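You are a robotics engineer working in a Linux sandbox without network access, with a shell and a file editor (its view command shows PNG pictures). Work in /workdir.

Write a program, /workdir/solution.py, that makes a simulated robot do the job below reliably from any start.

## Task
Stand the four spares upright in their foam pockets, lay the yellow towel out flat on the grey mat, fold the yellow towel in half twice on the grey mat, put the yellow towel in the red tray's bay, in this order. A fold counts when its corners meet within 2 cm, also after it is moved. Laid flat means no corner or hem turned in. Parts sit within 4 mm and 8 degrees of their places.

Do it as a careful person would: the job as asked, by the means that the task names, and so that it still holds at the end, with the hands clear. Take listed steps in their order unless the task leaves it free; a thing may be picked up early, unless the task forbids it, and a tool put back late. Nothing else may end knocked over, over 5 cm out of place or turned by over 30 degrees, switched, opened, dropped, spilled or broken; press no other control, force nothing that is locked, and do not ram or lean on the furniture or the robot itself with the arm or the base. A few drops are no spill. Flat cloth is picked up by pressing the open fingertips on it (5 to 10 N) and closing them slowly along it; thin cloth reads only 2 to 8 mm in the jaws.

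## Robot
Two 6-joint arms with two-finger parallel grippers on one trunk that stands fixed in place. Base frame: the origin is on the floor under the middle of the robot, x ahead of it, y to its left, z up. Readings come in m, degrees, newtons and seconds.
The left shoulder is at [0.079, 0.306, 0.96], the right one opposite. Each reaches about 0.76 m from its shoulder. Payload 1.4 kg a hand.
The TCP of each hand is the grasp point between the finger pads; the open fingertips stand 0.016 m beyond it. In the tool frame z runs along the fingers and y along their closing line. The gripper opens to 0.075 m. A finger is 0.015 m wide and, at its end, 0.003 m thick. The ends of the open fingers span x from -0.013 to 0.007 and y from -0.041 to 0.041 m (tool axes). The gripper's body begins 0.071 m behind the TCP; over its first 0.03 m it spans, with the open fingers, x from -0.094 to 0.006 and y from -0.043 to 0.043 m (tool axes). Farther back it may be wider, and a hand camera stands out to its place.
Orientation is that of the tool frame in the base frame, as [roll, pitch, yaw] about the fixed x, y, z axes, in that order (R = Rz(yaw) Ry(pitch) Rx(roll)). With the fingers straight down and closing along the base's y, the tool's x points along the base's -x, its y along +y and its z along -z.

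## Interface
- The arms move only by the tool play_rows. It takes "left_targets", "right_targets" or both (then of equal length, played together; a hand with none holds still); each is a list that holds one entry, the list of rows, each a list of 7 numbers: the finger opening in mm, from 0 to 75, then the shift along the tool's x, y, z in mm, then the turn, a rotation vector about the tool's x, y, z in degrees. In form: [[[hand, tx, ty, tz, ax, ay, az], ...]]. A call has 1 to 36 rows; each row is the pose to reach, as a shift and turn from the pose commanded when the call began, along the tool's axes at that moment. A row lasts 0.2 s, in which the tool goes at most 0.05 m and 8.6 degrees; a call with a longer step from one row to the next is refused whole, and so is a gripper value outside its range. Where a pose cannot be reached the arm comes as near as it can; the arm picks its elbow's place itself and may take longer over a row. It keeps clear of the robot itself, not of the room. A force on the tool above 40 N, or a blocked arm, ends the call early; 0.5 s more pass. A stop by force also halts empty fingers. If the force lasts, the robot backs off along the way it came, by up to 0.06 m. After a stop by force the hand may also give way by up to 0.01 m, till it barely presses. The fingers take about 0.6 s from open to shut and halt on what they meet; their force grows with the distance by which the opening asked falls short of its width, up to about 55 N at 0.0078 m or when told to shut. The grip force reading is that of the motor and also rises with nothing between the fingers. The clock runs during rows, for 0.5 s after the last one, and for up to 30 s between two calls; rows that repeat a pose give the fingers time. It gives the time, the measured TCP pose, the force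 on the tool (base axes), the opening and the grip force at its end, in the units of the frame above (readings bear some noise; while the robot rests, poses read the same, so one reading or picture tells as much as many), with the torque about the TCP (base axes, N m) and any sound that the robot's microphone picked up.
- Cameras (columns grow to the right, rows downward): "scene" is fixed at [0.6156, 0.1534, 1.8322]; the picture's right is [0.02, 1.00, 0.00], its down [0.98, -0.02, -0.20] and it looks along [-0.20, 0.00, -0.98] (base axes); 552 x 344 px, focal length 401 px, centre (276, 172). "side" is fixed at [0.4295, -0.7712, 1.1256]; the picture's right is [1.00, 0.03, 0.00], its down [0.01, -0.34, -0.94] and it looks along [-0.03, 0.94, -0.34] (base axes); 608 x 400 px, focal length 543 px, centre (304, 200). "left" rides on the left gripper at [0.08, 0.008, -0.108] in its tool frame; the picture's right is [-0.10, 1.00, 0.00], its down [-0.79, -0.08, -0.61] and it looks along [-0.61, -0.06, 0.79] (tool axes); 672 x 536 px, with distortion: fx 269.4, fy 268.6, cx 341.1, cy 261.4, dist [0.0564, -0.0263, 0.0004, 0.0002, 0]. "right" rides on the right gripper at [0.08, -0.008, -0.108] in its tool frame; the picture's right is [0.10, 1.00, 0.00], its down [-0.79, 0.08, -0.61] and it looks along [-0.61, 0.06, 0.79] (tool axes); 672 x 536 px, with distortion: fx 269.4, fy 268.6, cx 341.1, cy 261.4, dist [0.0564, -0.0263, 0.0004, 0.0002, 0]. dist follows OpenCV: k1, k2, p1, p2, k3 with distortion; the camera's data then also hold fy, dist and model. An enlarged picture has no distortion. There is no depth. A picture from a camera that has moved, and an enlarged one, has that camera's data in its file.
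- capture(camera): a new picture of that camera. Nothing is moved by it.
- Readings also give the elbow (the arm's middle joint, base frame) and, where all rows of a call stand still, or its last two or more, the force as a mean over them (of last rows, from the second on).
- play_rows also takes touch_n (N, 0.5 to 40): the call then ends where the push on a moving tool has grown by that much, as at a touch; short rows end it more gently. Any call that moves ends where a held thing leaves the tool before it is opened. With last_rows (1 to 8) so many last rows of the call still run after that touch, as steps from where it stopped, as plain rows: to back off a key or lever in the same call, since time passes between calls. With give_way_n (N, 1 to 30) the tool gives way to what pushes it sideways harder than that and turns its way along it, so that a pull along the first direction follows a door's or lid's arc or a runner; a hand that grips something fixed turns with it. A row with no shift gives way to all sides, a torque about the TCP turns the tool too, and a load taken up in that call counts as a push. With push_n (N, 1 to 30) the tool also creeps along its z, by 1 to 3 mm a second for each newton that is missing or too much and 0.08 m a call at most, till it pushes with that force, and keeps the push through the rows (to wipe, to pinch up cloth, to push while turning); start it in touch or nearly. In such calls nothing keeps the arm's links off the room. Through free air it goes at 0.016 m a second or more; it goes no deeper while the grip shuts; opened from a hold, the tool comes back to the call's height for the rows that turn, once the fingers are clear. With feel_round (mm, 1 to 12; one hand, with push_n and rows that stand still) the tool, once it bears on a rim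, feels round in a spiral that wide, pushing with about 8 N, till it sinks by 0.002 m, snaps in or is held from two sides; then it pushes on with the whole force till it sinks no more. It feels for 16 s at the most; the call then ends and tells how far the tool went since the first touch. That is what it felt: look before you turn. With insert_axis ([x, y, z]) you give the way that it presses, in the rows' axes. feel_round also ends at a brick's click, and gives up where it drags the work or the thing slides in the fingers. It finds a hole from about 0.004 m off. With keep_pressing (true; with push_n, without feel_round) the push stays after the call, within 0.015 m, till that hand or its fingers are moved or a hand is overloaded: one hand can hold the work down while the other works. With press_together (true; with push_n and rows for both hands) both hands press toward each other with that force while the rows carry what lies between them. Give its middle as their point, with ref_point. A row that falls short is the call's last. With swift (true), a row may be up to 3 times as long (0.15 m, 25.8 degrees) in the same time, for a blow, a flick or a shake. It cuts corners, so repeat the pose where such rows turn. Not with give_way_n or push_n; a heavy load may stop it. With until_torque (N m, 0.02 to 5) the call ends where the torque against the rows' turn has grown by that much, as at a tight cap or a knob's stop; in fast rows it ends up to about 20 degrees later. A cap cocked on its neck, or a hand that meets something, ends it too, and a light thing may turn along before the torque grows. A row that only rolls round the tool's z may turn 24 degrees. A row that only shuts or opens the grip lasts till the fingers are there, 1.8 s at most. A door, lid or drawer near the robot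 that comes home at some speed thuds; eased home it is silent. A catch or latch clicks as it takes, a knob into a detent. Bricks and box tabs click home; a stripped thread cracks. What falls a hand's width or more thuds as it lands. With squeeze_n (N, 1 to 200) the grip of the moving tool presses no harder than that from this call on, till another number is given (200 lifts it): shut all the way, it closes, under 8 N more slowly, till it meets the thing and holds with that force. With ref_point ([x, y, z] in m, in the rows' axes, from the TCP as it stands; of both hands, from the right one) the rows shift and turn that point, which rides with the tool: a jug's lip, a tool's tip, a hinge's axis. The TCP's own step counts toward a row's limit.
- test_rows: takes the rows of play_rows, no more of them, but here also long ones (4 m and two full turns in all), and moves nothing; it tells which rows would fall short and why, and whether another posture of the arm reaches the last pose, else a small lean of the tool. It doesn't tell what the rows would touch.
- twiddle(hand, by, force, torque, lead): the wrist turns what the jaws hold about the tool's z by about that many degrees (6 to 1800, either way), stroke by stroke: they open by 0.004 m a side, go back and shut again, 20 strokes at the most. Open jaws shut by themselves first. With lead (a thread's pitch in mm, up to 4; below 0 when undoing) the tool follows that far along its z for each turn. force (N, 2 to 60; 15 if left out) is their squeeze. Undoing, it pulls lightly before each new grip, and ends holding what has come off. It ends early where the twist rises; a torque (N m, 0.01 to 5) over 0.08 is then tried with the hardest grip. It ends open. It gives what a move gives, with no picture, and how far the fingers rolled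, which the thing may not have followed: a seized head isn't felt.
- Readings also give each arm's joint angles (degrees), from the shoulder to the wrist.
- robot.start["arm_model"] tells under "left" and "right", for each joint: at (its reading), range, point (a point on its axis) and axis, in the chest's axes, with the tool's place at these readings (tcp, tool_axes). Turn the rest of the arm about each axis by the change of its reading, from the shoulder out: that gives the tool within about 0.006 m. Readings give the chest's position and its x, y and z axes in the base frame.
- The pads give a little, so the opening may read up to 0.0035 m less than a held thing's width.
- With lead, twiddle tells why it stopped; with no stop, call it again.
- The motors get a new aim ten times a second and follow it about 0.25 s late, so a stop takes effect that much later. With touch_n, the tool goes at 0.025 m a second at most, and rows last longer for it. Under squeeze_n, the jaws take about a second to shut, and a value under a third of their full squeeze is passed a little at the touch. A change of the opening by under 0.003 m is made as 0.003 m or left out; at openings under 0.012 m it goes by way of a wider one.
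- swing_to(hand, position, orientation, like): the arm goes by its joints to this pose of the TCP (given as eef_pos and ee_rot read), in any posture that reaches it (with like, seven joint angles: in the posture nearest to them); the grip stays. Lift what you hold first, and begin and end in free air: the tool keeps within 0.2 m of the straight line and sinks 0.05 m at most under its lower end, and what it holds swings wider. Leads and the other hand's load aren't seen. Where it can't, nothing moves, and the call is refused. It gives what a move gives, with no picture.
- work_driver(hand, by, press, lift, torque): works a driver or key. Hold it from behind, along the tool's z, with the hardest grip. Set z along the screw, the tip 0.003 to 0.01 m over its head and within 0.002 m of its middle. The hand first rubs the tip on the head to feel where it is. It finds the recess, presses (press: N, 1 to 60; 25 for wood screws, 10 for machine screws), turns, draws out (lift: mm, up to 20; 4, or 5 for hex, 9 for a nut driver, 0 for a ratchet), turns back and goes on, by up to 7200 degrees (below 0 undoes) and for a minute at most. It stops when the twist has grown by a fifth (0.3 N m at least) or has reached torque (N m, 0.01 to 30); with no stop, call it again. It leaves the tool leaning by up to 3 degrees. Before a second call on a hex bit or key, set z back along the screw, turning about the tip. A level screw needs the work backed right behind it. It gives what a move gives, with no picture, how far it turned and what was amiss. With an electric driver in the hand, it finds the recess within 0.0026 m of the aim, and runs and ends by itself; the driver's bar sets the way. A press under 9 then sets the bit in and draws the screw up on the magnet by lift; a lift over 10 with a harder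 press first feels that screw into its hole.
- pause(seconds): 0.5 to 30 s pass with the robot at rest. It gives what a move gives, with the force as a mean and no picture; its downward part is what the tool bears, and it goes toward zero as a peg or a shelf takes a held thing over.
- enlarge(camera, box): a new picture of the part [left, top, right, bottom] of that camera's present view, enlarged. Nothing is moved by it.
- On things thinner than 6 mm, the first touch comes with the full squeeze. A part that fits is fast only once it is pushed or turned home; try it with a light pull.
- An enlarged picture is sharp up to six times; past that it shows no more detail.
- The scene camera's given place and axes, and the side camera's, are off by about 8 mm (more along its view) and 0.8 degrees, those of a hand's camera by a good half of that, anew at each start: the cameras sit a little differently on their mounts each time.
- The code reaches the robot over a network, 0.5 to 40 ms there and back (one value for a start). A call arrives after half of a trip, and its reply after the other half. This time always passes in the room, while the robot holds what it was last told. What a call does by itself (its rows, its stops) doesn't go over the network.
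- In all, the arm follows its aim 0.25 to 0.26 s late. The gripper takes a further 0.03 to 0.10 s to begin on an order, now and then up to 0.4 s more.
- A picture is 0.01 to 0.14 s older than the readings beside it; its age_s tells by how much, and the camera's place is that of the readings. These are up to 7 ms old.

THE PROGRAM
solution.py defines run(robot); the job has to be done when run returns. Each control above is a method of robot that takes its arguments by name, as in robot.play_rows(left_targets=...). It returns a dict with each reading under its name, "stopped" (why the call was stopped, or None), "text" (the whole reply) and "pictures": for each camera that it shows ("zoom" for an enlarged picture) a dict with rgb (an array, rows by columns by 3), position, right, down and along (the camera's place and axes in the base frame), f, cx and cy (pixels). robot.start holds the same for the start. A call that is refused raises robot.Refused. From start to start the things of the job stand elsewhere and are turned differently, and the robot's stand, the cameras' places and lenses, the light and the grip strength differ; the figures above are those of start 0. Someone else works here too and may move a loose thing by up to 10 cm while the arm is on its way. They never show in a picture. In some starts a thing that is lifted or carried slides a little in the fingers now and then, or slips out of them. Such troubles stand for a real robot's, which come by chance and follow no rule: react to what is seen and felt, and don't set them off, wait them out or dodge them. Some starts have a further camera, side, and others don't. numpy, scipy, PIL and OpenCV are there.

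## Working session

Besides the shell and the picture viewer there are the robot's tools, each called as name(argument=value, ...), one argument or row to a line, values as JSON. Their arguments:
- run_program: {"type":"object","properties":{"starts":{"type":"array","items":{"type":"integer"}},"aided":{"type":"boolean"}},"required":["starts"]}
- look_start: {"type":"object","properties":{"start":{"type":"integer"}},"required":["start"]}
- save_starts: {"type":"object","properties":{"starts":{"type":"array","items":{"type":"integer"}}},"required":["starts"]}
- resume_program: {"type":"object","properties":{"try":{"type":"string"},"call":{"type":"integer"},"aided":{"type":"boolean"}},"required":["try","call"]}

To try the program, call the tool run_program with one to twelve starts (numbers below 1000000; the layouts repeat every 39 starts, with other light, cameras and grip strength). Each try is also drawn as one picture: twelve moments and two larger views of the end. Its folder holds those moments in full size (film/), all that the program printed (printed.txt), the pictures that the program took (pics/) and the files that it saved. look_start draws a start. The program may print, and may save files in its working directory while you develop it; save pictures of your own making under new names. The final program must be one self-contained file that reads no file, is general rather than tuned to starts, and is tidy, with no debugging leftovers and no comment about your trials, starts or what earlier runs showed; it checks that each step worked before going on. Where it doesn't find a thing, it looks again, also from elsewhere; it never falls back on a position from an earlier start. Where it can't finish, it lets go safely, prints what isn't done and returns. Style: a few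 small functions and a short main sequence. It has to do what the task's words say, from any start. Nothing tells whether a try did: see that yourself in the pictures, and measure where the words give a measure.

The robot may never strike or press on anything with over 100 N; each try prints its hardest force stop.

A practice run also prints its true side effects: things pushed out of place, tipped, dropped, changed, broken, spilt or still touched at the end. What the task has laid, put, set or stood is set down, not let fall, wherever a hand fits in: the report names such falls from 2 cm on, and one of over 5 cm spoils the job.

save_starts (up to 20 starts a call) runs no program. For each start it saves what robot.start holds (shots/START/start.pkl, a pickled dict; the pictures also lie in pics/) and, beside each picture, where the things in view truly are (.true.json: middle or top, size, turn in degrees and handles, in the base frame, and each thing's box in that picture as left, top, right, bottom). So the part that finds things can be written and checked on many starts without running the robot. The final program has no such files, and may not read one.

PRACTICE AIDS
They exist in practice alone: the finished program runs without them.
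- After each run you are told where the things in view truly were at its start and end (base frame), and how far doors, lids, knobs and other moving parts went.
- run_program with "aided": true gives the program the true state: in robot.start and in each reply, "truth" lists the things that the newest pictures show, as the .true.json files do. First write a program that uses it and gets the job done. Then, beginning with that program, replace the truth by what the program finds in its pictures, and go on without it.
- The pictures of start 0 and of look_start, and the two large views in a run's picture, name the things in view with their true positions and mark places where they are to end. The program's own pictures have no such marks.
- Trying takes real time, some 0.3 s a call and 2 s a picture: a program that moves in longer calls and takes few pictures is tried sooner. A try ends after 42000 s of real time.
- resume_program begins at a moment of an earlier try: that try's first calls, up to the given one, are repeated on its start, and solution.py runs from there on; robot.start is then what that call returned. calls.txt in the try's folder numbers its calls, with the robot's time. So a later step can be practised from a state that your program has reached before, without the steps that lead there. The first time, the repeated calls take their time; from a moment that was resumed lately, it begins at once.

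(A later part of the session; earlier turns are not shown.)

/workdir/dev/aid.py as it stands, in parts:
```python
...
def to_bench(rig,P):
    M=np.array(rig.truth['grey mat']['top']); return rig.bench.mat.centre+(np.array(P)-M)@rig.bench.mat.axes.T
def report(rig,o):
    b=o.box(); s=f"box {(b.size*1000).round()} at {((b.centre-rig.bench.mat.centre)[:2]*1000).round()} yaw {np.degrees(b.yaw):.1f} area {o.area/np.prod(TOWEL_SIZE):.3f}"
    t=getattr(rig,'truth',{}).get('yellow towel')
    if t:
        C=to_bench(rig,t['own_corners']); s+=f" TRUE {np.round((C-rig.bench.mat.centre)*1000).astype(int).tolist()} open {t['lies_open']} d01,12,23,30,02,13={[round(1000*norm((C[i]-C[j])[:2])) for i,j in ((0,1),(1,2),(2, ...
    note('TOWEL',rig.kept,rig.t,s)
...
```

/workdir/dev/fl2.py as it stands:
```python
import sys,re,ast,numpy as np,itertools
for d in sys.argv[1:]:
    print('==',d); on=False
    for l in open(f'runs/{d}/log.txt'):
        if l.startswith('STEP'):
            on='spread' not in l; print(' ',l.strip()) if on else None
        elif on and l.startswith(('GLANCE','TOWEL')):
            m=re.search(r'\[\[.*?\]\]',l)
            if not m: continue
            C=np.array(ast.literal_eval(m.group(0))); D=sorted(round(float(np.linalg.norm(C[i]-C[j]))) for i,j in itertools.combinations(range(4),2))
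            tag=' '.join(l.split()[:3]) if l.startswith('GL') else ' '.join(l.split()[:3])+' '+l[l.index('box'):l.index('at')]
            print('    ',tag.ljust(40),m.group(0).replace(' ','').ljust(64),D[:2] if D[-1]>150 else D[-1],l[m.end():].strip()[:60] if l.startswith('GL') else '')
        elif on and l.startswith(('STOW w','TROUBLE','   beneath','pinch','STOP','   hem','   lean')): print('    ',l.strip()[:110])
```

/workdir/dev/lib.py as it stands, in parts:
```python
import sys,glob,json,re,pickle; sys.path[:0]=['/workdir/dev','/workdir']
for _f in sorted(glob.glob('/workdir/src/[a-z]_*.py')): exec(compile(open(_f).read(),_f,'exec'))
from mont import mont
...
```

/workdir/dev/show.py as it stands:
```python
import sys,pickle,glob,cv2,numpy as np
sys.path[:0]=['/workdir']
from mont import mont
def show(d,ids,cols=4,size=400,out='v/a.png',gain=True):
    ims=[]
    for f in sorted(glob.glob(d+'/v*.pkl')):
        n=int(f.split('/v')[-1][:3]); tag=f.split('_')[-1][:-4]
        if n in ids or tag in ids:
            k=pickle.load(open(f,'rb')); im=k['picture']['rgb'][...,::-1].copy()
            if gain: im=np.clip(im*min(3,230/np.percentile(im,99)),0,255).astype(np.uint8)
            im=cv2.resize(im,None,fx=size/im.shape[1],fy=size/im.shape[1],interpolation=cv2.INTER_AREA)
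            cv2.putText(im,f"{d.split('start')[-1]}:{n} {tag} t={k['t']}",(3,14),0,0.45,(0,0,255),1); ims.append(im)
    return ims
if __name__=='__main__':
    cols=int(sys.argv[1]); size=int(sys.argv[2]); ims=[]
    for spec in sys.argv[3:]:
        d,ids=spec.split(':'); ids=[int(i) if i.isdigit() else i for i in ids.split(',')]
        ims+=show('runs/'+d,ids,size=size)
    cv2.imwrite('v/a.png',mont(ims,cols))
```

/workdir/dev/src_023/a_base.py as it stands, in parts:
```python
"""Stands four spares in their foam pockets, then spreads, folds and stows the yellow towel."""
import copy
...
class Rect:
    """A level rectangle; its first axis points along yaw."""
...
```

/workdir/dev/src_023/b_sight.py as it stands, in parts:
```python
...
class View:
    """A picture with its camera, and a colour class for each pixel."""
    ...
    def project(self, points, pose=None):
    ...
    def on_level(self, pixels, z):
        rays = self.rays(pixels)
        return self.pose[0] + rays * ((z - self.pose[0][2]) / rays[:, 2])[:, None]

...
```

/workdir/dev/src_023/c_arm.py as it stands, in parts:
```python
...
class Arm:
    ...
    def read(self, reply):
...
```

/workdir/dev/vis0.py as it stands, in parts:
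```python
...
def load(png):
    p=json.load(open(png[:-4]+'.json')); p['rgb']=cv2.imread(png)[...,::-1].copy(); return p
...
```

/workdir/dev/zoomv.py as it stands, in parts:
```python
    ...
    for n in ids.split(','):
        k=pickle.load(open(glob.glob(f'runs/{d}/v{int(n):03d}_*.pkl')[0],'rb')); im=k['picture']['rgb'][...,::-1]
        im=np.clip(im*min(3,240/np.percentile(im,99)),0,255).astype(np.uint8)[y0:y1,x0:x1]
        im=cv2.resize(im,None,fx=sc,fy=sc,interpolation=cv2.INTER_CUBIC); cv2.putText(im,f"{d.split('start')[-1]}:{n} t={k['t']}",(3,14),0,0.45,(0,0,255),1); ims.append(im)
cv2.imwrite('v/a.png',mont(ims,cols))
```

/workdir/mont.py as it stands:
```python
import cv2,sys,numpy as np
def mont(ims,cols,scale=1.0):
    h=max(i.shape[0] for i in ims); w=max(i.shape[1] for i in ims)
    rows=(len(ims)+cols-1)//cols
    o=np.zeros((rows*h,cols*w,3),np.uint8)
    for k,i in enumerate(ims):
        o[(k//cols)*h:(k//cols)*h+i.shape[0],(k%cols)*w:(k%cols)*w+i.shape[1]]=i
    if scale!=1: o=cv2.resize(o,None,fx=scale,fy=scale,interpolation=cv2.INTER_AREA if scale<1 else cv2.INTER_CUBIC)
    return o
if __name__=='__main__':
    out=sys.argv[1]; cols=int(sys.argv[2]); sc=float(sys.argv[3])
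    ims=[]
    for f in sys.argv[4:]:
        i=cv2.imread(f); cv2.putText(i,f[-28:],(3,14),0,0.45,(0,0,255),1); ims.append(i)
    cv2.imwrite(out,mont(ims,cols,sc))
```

View /workdir/v/a.png

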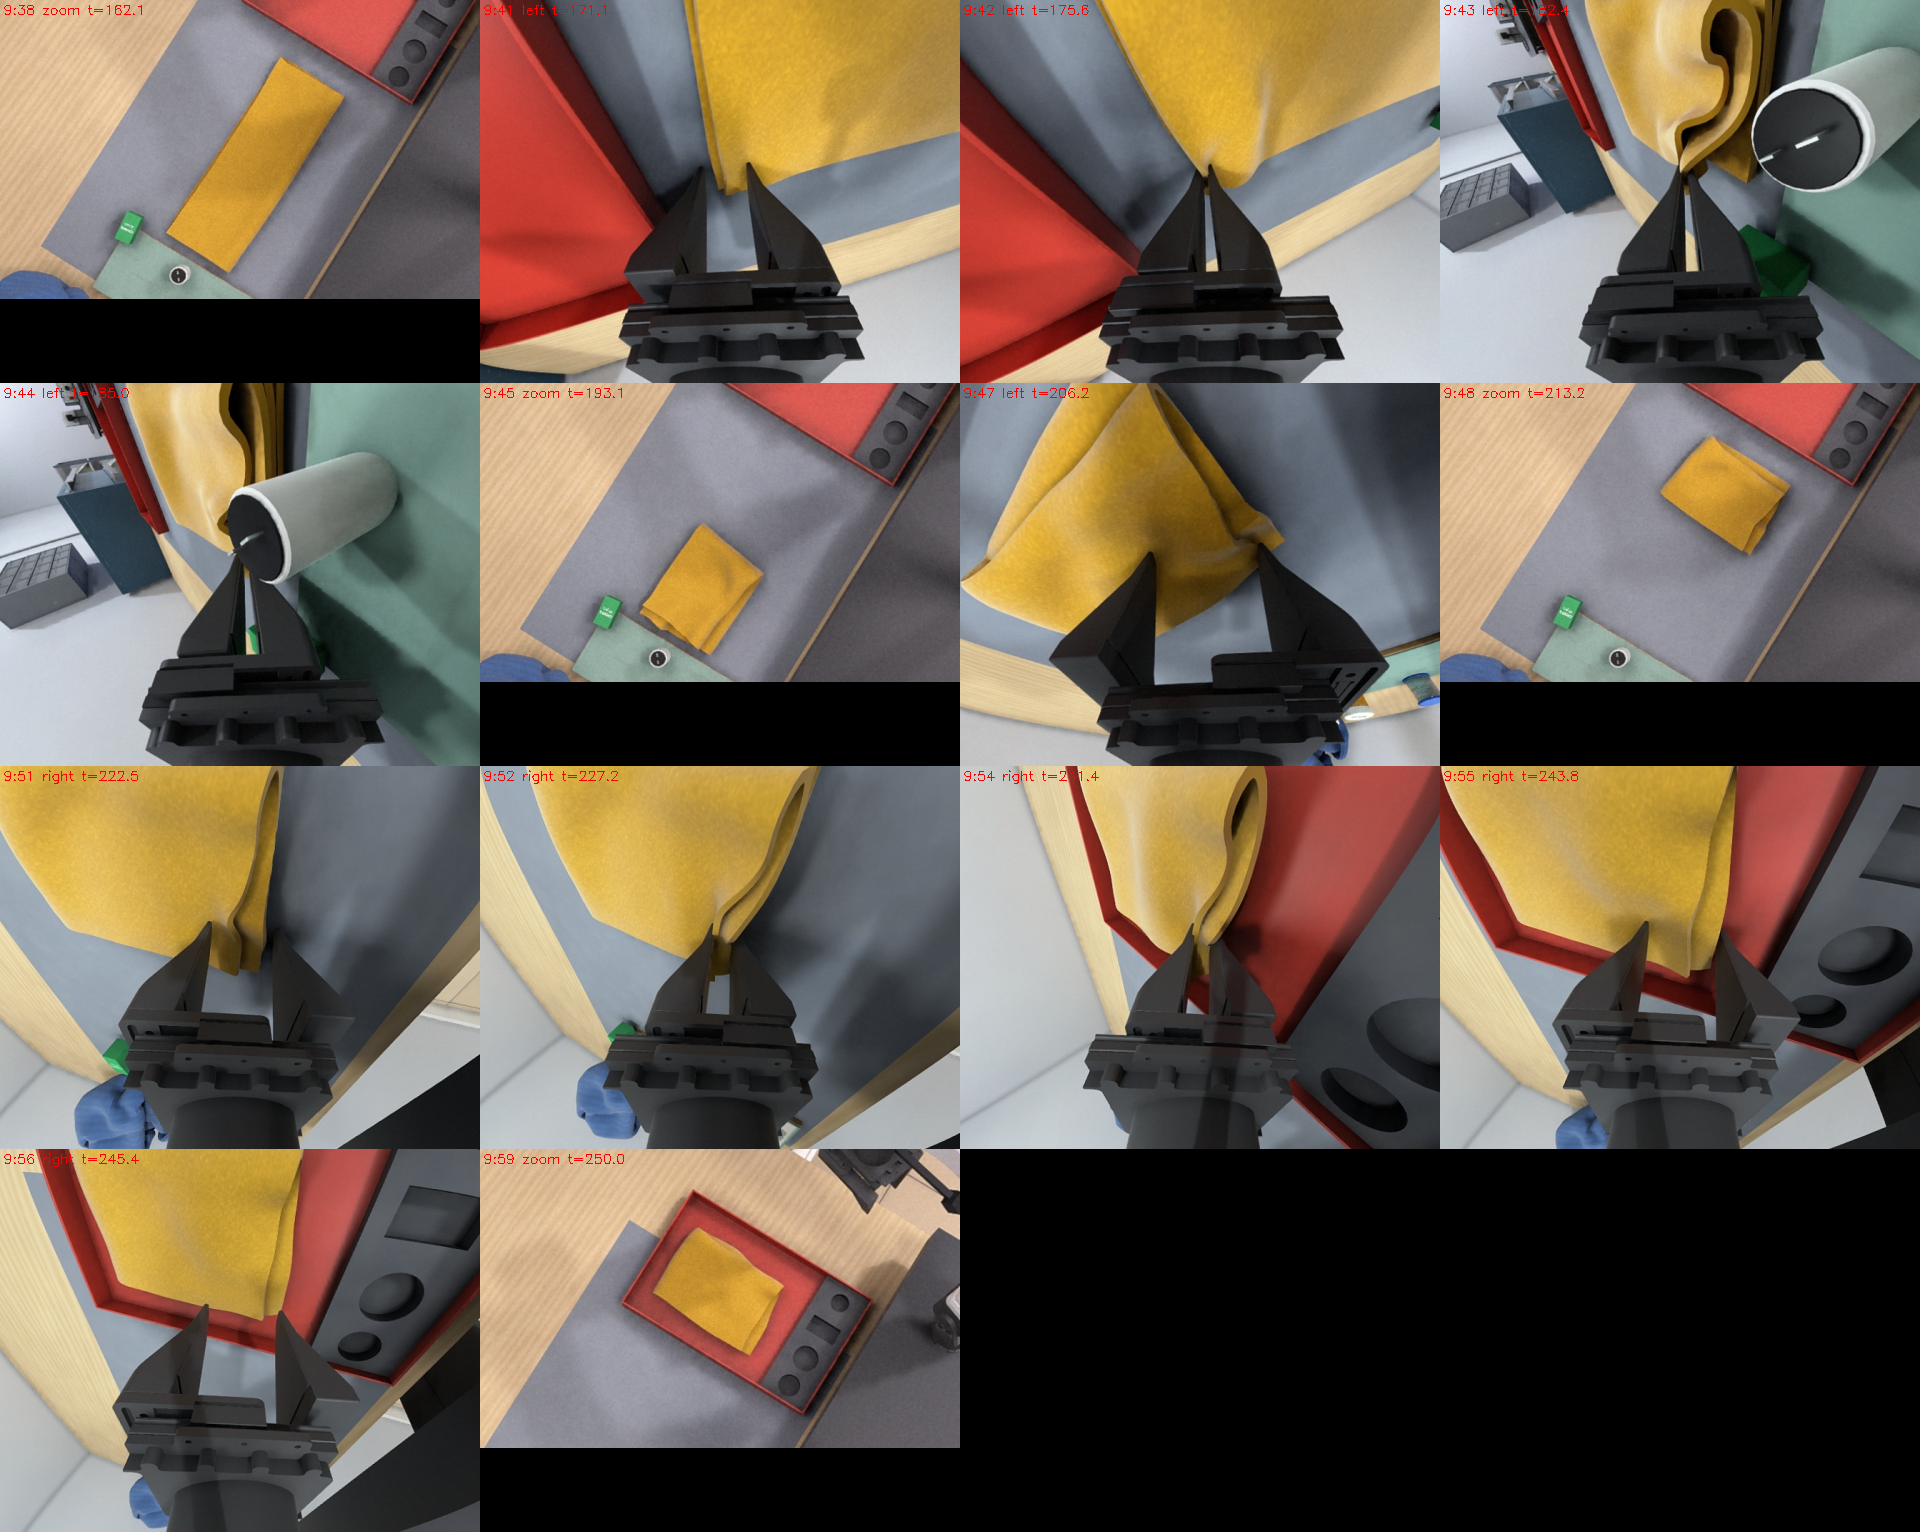

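```bash
cd /workdir; cat > dev/bundle.py <<'EOF'
import sys,pickle,glob,cv2,numpy as np
sys.path[:0]=['/workdir']
from mont import mont
for _f in sorted(glob.glob('/workdir/src/[a-z]_*.py')): exec(compile(open(_f).read(),_f,'exec'))
# usage: bundle.py cols half(mm) run:ids  -> top-down rectified crop around towel with true corners
cols=int(sys.argv[1]); half=int(sys.argv[2])/1000; ims=[]; N=440
for spec in sys.argv[3:]:
    d,ids=spec.split(':')
    for n in ids.split(','):
        k=pickle.load(open(glob.glob(f'runs/{d}/v{int(n):03d}_*.pkl')[0],'rb')); v=View(k['picture'],k['pose'])
        t=k['truth']['yellow towel']; mat=Rect(*k['bench']['mat']); M=np.array(k['truth']['grey mat']['top'])
        tb=lambda P: mat.centre+(np.array(P)-M)@mat.axes.T
        c=tb(t['centre']); g=np.linspace(half,-half,N); G=np.stack(np.meshgrid(g,g,indexing='ij'),-1); G=np.dstack([G[...,0]+c[0],G[...,1]+c[1],np.full((N,N),0.748)])
        px=v.project(G).astype(np.float32); im=cv2.remap(v.rgb,px[...,0],px[...,1],cv2.INTER_CUBIC)[...,::-1]; im=np.clip(im*min(3,240/np.percentile(im,99)),0,255).astype(np.uint8).copy()
        for i,p in enumerate(tb(t['own_corners'])):
            q=v.on_level(v.project(p[None]),0.748)[0]; u=(c[1]+half-q[1])/2/half*N; w=(c[0]+half-q[0])/2/half*N
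            cv2.circle(im,(int(u),int(w)),2,[(255,0,0),(0,160,0),(0,0,255),(255,0,255)][i],-1)
        cv2.putText(im,f"{d.split('start')[-1]}:{n} t={k['t']}",(3,14),0,0.45,(0,0,255),1); ims.append(im)
cv2.imwrite('v/a.png',mont(ims,cols))
EOF
python dev/bundle.py 4 130 024_start0:57 024_start1:45 024_start7:49 024_start9:45 024_start10:47 024_start17:49 024_start2:64 024_start0:71 024_start1:59 024_start7:63 024_start9:59 024_start10:61 024_start17:63
```

```text
(no output)
```

View /workdir/v/a.png

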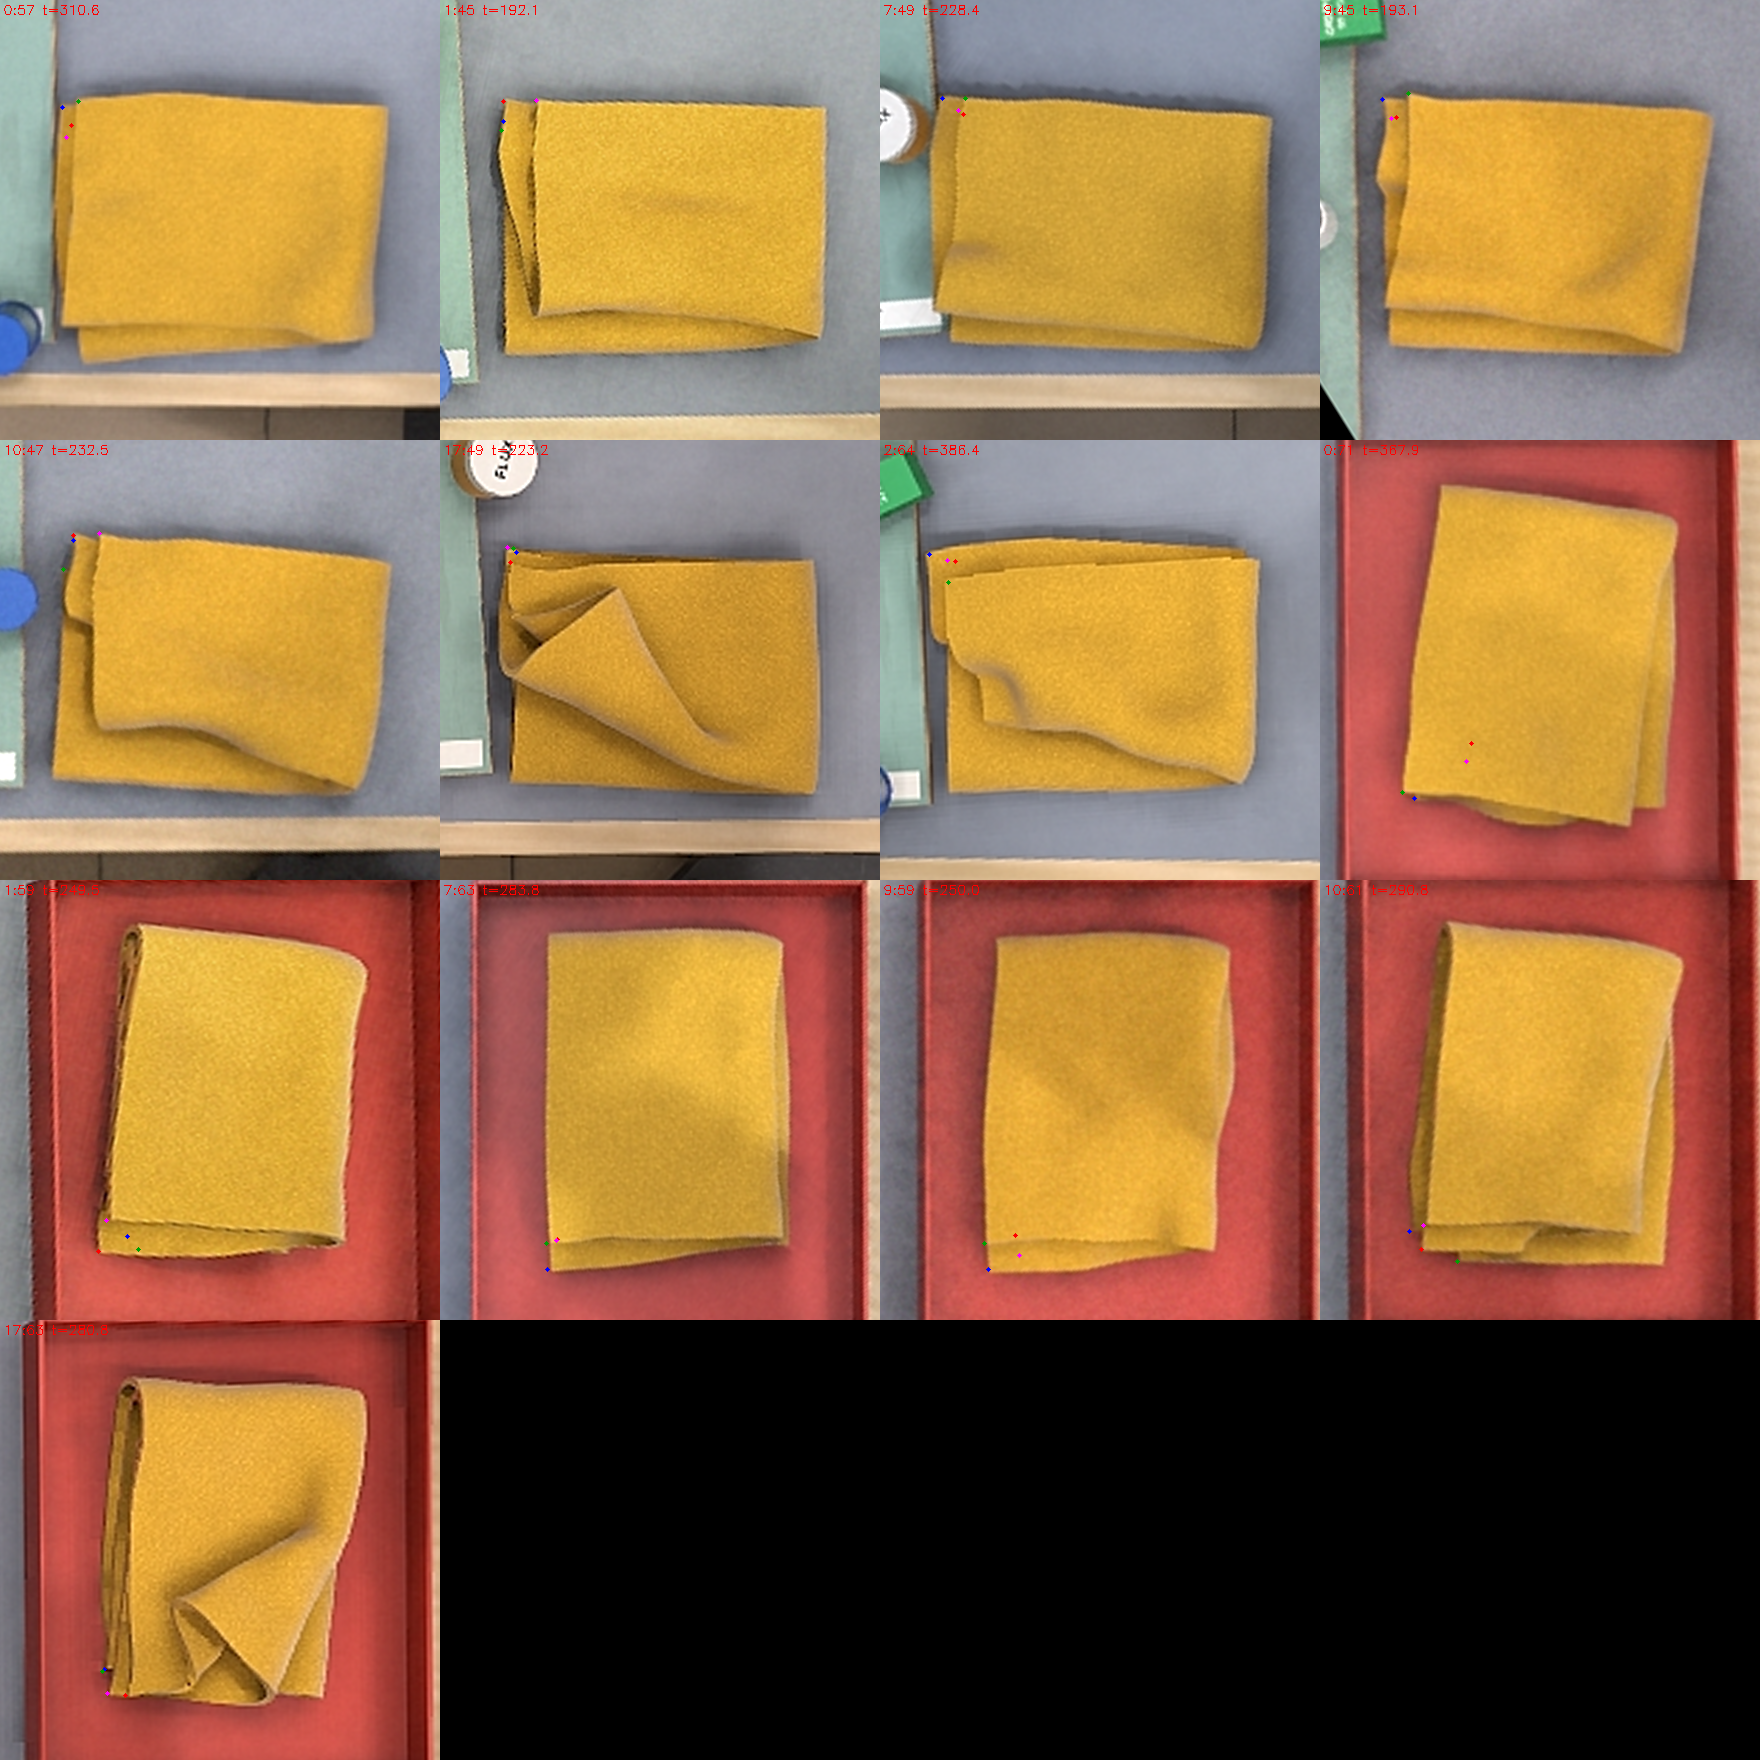

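```bash
cd /workdir; python dev/fl2.py 021_start16 | tail -32 | cut -c1-190; grep -n "view\|GLANCE" runs/021_start16/log.txt | tail -32 | cut -c1-40 | tr '\n' ' '; grep -n "" runs/024_start9/calls.txt | sed -n 75,125p | cut -c1-110
```

```text
== 021_start16
  STEP fold_across 165.6
     pinch left [-8, -170, 0] [0.0077 1.     0.    ] 0.14 True 0.027 pitch 8 lean 14
     hem 0.0 0.5
     GLANCE closed 181.6                      [[16,-163,12],[9,-164,26],[4,200,9],[17,198,7]]                  [13, 16] {'left': ([-6, -161, 12], 0.0067)}
     GLANCE arched 188.2                      [[17,177,46],[13,187,52],[4,200,9],[17,198,7]]                   46 {'left': ([-3, 176, 46], 0.0037)}
     beneath left -8.5
     GLANCE placed 190.7                      [[17,190,22],[13,200,28],[3,202,9],[16,200,6]]                   23 {'left': ([-3, 189, 22], 0.0037)}
     lean [np.float64(52.0)]
     GLANCE let go                            [[16,192,19],[13,207,14],[4,206,9],[16,204,6]]                   21 {}
     TOWEL 58 198.7 box [144. 194.]           [[16,192,19],[13,207,14],[4,206,9],[16,204,6]]                   21 
  STEP turn_bundle 198.7
     GLANCE pressed 206.1                     [[16,193,11],[12,207,12],[4,206,5],[16,204,2]]                   19 {}
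     GLANCE slid 210.9                        [[-135,-16,10],[-150,-20,11],[-149,-27,4],[-145,-16,2]]          19 {}
     TOWEL 61 217.1 box [191. 141.]           [[-136,-14,19],[-151,-18,14],[-149,-26,9],[-144,-15,6]]          20 
  STEP stow 217.1
     STOP stopped in row 9 (right hand): the held thing left the tool; the commanded pose is now the measured one
     GLANCE closing 227.3                     [[-120,-15,10],[-134,-19,10],[-134,-27,4],[-128,-17,2]]          19 {}
     GLANCE closing 229.3                     [[-112,-23,9],[-126,-27,9],[-126,-34,4],[-120,-24,2]]            18 {}
     GLANCE closing 231.6                     [[-104,-35,11],[-118,-34,13],[-121,-39,8],[-118,-27,3]]          18 {'right': ([-98, -54, 14], 0.0089)}
     STOW w 0.0089 8.021409131831547
     GLANCE lifted 236.0                      [[-31,-88,242],[-31,-92,217],[-115,-11,9],[-111,2,8]]            [14, 25] {'right': ([-26, -105, 250], 0.0085)}
     GLANCE hanging 239.9                     [[118,-391,241],[120,-401,218],[112,-253,13],[124,-245,13]]      [14, 25] {'right': ([127, -402, 253], 0.0081)}
     GLANCE placed 244.6                      [[-11,-303,7],[-5,-332,6],[108,-249,13],[120,-242,13]]           [14, 30] {'right': ([-4, -315, 18], 0.0078)}
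     GLANCE opened 248.7                      [[-28,-272,7],[-2,-331,5],[107,-249,13],[118,-242,14]]           150 {}
     GLANCE left 250.3                        [[-31,-264,7],[-6,-331,7],[107,-249,13],[118,-242,14]]           [13, 72] {}
     TOWEL 74 254.6 box [249. 198.]           [[-31,-264,7],[-6,-331,7],[107,-249,13],[118,-242,14]]           [13, 72] 
42:GLANCE arched 188.2 [[17, 177, 46], [ 44:   view 56 left 49:   view 57 left 50:GLANCE placed 190.7 [[17, 190, 22], [ 54:GLANCE let go 194.1 [[16, 192, 19], [ 56:   view 58 zoom 58:   view 59 zoom 62:GLANCE pressed 206.1 [[16, 193, 11],  65:   view 60 left 66:GLANCE slid 210.9 [[-135, -16, 10], [ 69:   view 61 zoom 71:   view 62 zoom 75:   view 63 right 80:   view 64 right 81:GLANCE closing 227.3 [[-120, -15, 10] 84:   view 65 right 85:GLANCE closing 229.3 [[-112, -23, 9], 88:   view 66 right 89:GLANCE closing 231.6 [[-104, -35, 11] 94:   view 67 right 95:GLANCE lifted 236.0 [[-31, -88, 242], 98:   view 68 right 99:GLANCE hanging 239.9 [[118, -391, 241 102:   view 69 right 103:GLANCE placed 244.6 [[-11, -303, 7], 106:   view 70 right 107:GLANCE opened 248.7 [[-28, -272, 7], 110:   view 71 right 111:GLANCE left 250.3 [[-31, -264, 7], [ 113:   view 72 zoom 114:   view 73 zoom 115:   view 74 zoom 75:75 133.2 s play_rows
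76:76 133.3 s capture
77:77 133.3 s capture
78:78 134.7 s play_rows
79:79 136.5 s play_rows
80:80 136.5 s capture
81:81 136.5 s capture
82:82 139.3 s play_rows
83:83 140.1 s play_rows
84:84 140.1 s capture
85:85 140.1 s capture
86:86 140.2 s enlarge
87:87 141.9 s play_rows
88:88 144.5 s play_rows
89:89 144.5 s enlarge
90:90 144.6 s enlarge
91:91 148.0 s play_rows
92:92 148.0 s enlarge
93:93 148.0 s capture
94:94 148.0 s capture
95:95 150.7 s play_rows
96:96 151.6 s play_rows
97:97 151.6 s capture
98:98 151.7 s capture
99:99 151.8 s enlarge
100:100 152.7 s play_rows
101:101 154.8 s play_rows
102:102 154.9 s enlarge
103:103 161.0 s play_rows
104:104 162.1 s play_rows
105:105 162.2 s enlarge
106:106 162.2 s enlarge
107:107 168.0 s play_rows
108:108 168.0 s capture
109:109 169.4 s play_rows
110:110 171.1 s play_rows
111:111 171.1 s capture
112:112 174.8 s play_rows
113:113 175.6 s play_rows
114:114 175.6 s capture
115:115 175.7 s enlarge
116:116 177.4 s play_rows
117:117 182.4 s play_rows
118:118 182.4 s enlarge
119:119 182.4 s capture
120:120 184.2 s play_rows
121:121 185.0 s play_rows
122:122 185.0 s capture
123:123 185.0 s enlarge
124:124 186.0 s play_rows
125:125 188.5 s play_rows
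```

```bash
cd /workdir; python dev/show.py 6 320 024_start5:22,24,25,27,30,34,35,37,40,43,46,48 024_start14:27,29,31,32,34,37,38,40,41,42 024_start12:24,25; grep "^flat" runs/024_start{0,2,6,7,12,17}/log.txt | cut -c10-150
```

```text
start0/log.txt:flat? [0.1583 0.2451] 21.1 0.238 0.1116 [1.2, 1.6, 1.9, 2.3] -0.0766 [ 0.0241 -0.052   0.003 ]
start0/log.txt:flat? [0.2812 0.3726] 2.2 0.904 0.0458 [0.6, 0.8, 2.7, 2.9] -0.029 [0.0147 0.0033 0.003 ]
start0/log.txt:flat? [0.2775 0.3769] 0.0 0.976 0.0111 [0.5, 0.7, 0.8, 0.8] -0.0257 [ 0.0071 -0.0175  0.003 ]
start0/log.txt:flat? [0.2808 0.3765] 3.3 0.981 0.0229 [0.9, 0.9, 1.6, 2.7] -0.0119 [ 0.0015 -0.0032  0.003 ]
start0/log.txt:flat? [0.2803 0.3792] 0.5 1.003 0.0097 [0.8, 0.9, 0.9, 0.9] -0.0102 [-0.0071 -0.0105  0.003 ]
start2/log.txt:flat? [0.1568 0.2468] 20.0 0.237 0.1094 [1.3, 1.4, 1.6, 2.0] -0.0776 [ 0.0023 -0.0483  0.003 ]
start2/log.txt:flat? [0.2784 0.3755] 3.2 0.913 0.0357 [0.7, 0.9, 1.1, 2.7] -0.0421 [0.0084 0.0048 0.003 ]
start2/log.txt:flat? [0.2769 0.3706] 10.4 0.978 0.0224 [0.5, 0.8, 0.9, 1.7] -0.0358 [ 0.0661 -0.048   0.003 ]
start2/log.txt:flat? [0.2821 0.3769] -3.5 0.976 0.0176 [0.9, 0.9, 1.1, 1.3] -0.0553 [0.0203 0.0027 0.003 ]
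start2/log.txt:flat? [0.2791 0.3787] 1.8 1.0 0.0106 [0.8, 0.8, 0.9, 1.1] -0.0536 [0.0144 0.0008 0.003 ]
start6/log.txt:flat? [0.1596 0.2487] 19.3 0.241 0.1041 [1.1, 1.8, 1.8, 2.1] -0.0713 [-0.051  -0.0515  0.003 ]
start6/log.txt:flat? [0.2777 0.3717] 3.3 0.905 0.0399 [0.8, 0.8, 0.8, 3.4] -0.0712 [ 0.0038 -0.0003  0.003 ]
start6/log.txt:flat? [0.2804 0.3741] 4.2 0.985 0.0136 [0.9, 0.9, 0.9, 0.9] -0.0681 [ 0.0029 -0.0079  0.003 ]
start6/log.txt:flat? [0.2783 0.3779] 5.6 1.011 0.0075 [0.7, 0.8, 0.9, 1.2] -0.0576 [ 0.0105 -0.0153  0.003 ]
start6/log.txt:flat? [0.191  0.2658] 21.8 0.336 0.0881 [0.8, 0.8, 1.2, 1.4] -0.0974 [-0.0506  0.0691  0.003 ]
start6/log.txt:flat? [0.2802 0.3776] -1.4 0.991 0.0109 [0.6, 0.7, 0.8, 1.3] -0.0648 [ 0.0122 -0.0008  0.003 ]
start7/log.txt:flat? [0.1515 0.2536] 16.2 0.236 0.0953 [1.4, 1.7, 2.3, 3.2] -0.0807 [ 0.024  -0.0337  0.003 ]
start7/log.txt:flat? [0.2773 0.3882] -0.9 0.985 0.0266 [0.7, 0.8, 1.2, 1.4] -0.021 [0.0024 0.0122 0.003 ]
start7/log.txt:flat? [0.2804 0.3877] -3.1 1.0 0.0166 [0.8, 0.8, 0.8, 0.9] -0.0159 [0.0037 0.0117 0.003 ]
start12/log.txt:flat? [0.161  0.2434] 21.7 0.238 0.1138 [0.9, 1.6, 1.6, 1.6] -0.0747 [-0.099  -0.0512  0.003 ]
start12/log.txt:flat? [0.2442 0.368 ] 11.9 0.502 0.0908 [0.8, 1.5, 2.0, 2.3] -0.0314 [ 0.0469 -0.0316  0.003 ]
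start12/log.txt:flat? [0.2813 0.378 ] 2.0 0.977 0.0168 [0.8, 1.0, 1.0, 1.5] -0.0159 [ 0.0076 -0.0155  0.003 ]
start12/log.txt:flat? [0.279 0.379] 3.2 0.986 0.0364 [0.8, 1.0, 1.9, 2.7] -0.0197 [ 0.0021 -0.0061  0.003 ]
start12/log.txt:flat? [0.2787 0.38  ] 3.1 1.002 0.0091 [0.7, 0.8, 0.8, 1.1] -0.0229 [-0.0022 -0.0142  0.003 ]
start12/log.txt:flat? [0.1801 0.271 ] 12.8 0.341 0.0983 [0.5, 1.2, 1.6, 2.0] -0.1168 [-0.0558  0.0462  0.003 ]
start12/log.txt:flat? [0.1898 0.2803] 22.5 0.343 0.1309 [1.0, 1.1, 1.1, 3.4] -0.103 [-0.017   0.0065  0.003 ]
start17/log.txt:flat? [0.1559 0.2446] 21.5 0.231 0.1079 [1.1, 1.6, 1.8, 1.9] -0.0781 [ 0.027  -0.0522  0.003 ]
start17/log.txt:flat? [0.2794 0.3766] -1.3 0.976 0.0161 [0.5, 0.8, 0.8, 0.9] -0.0294 [0.0162 0.01   0.003 ]
start17/log.txt:flat? [0.2799 0.3801] 0.3 0.991 0.0107 [0.7, 1.0, 1.2, 1.3] -0.0111 [-0.0043  0.0045  0.003 ]
```

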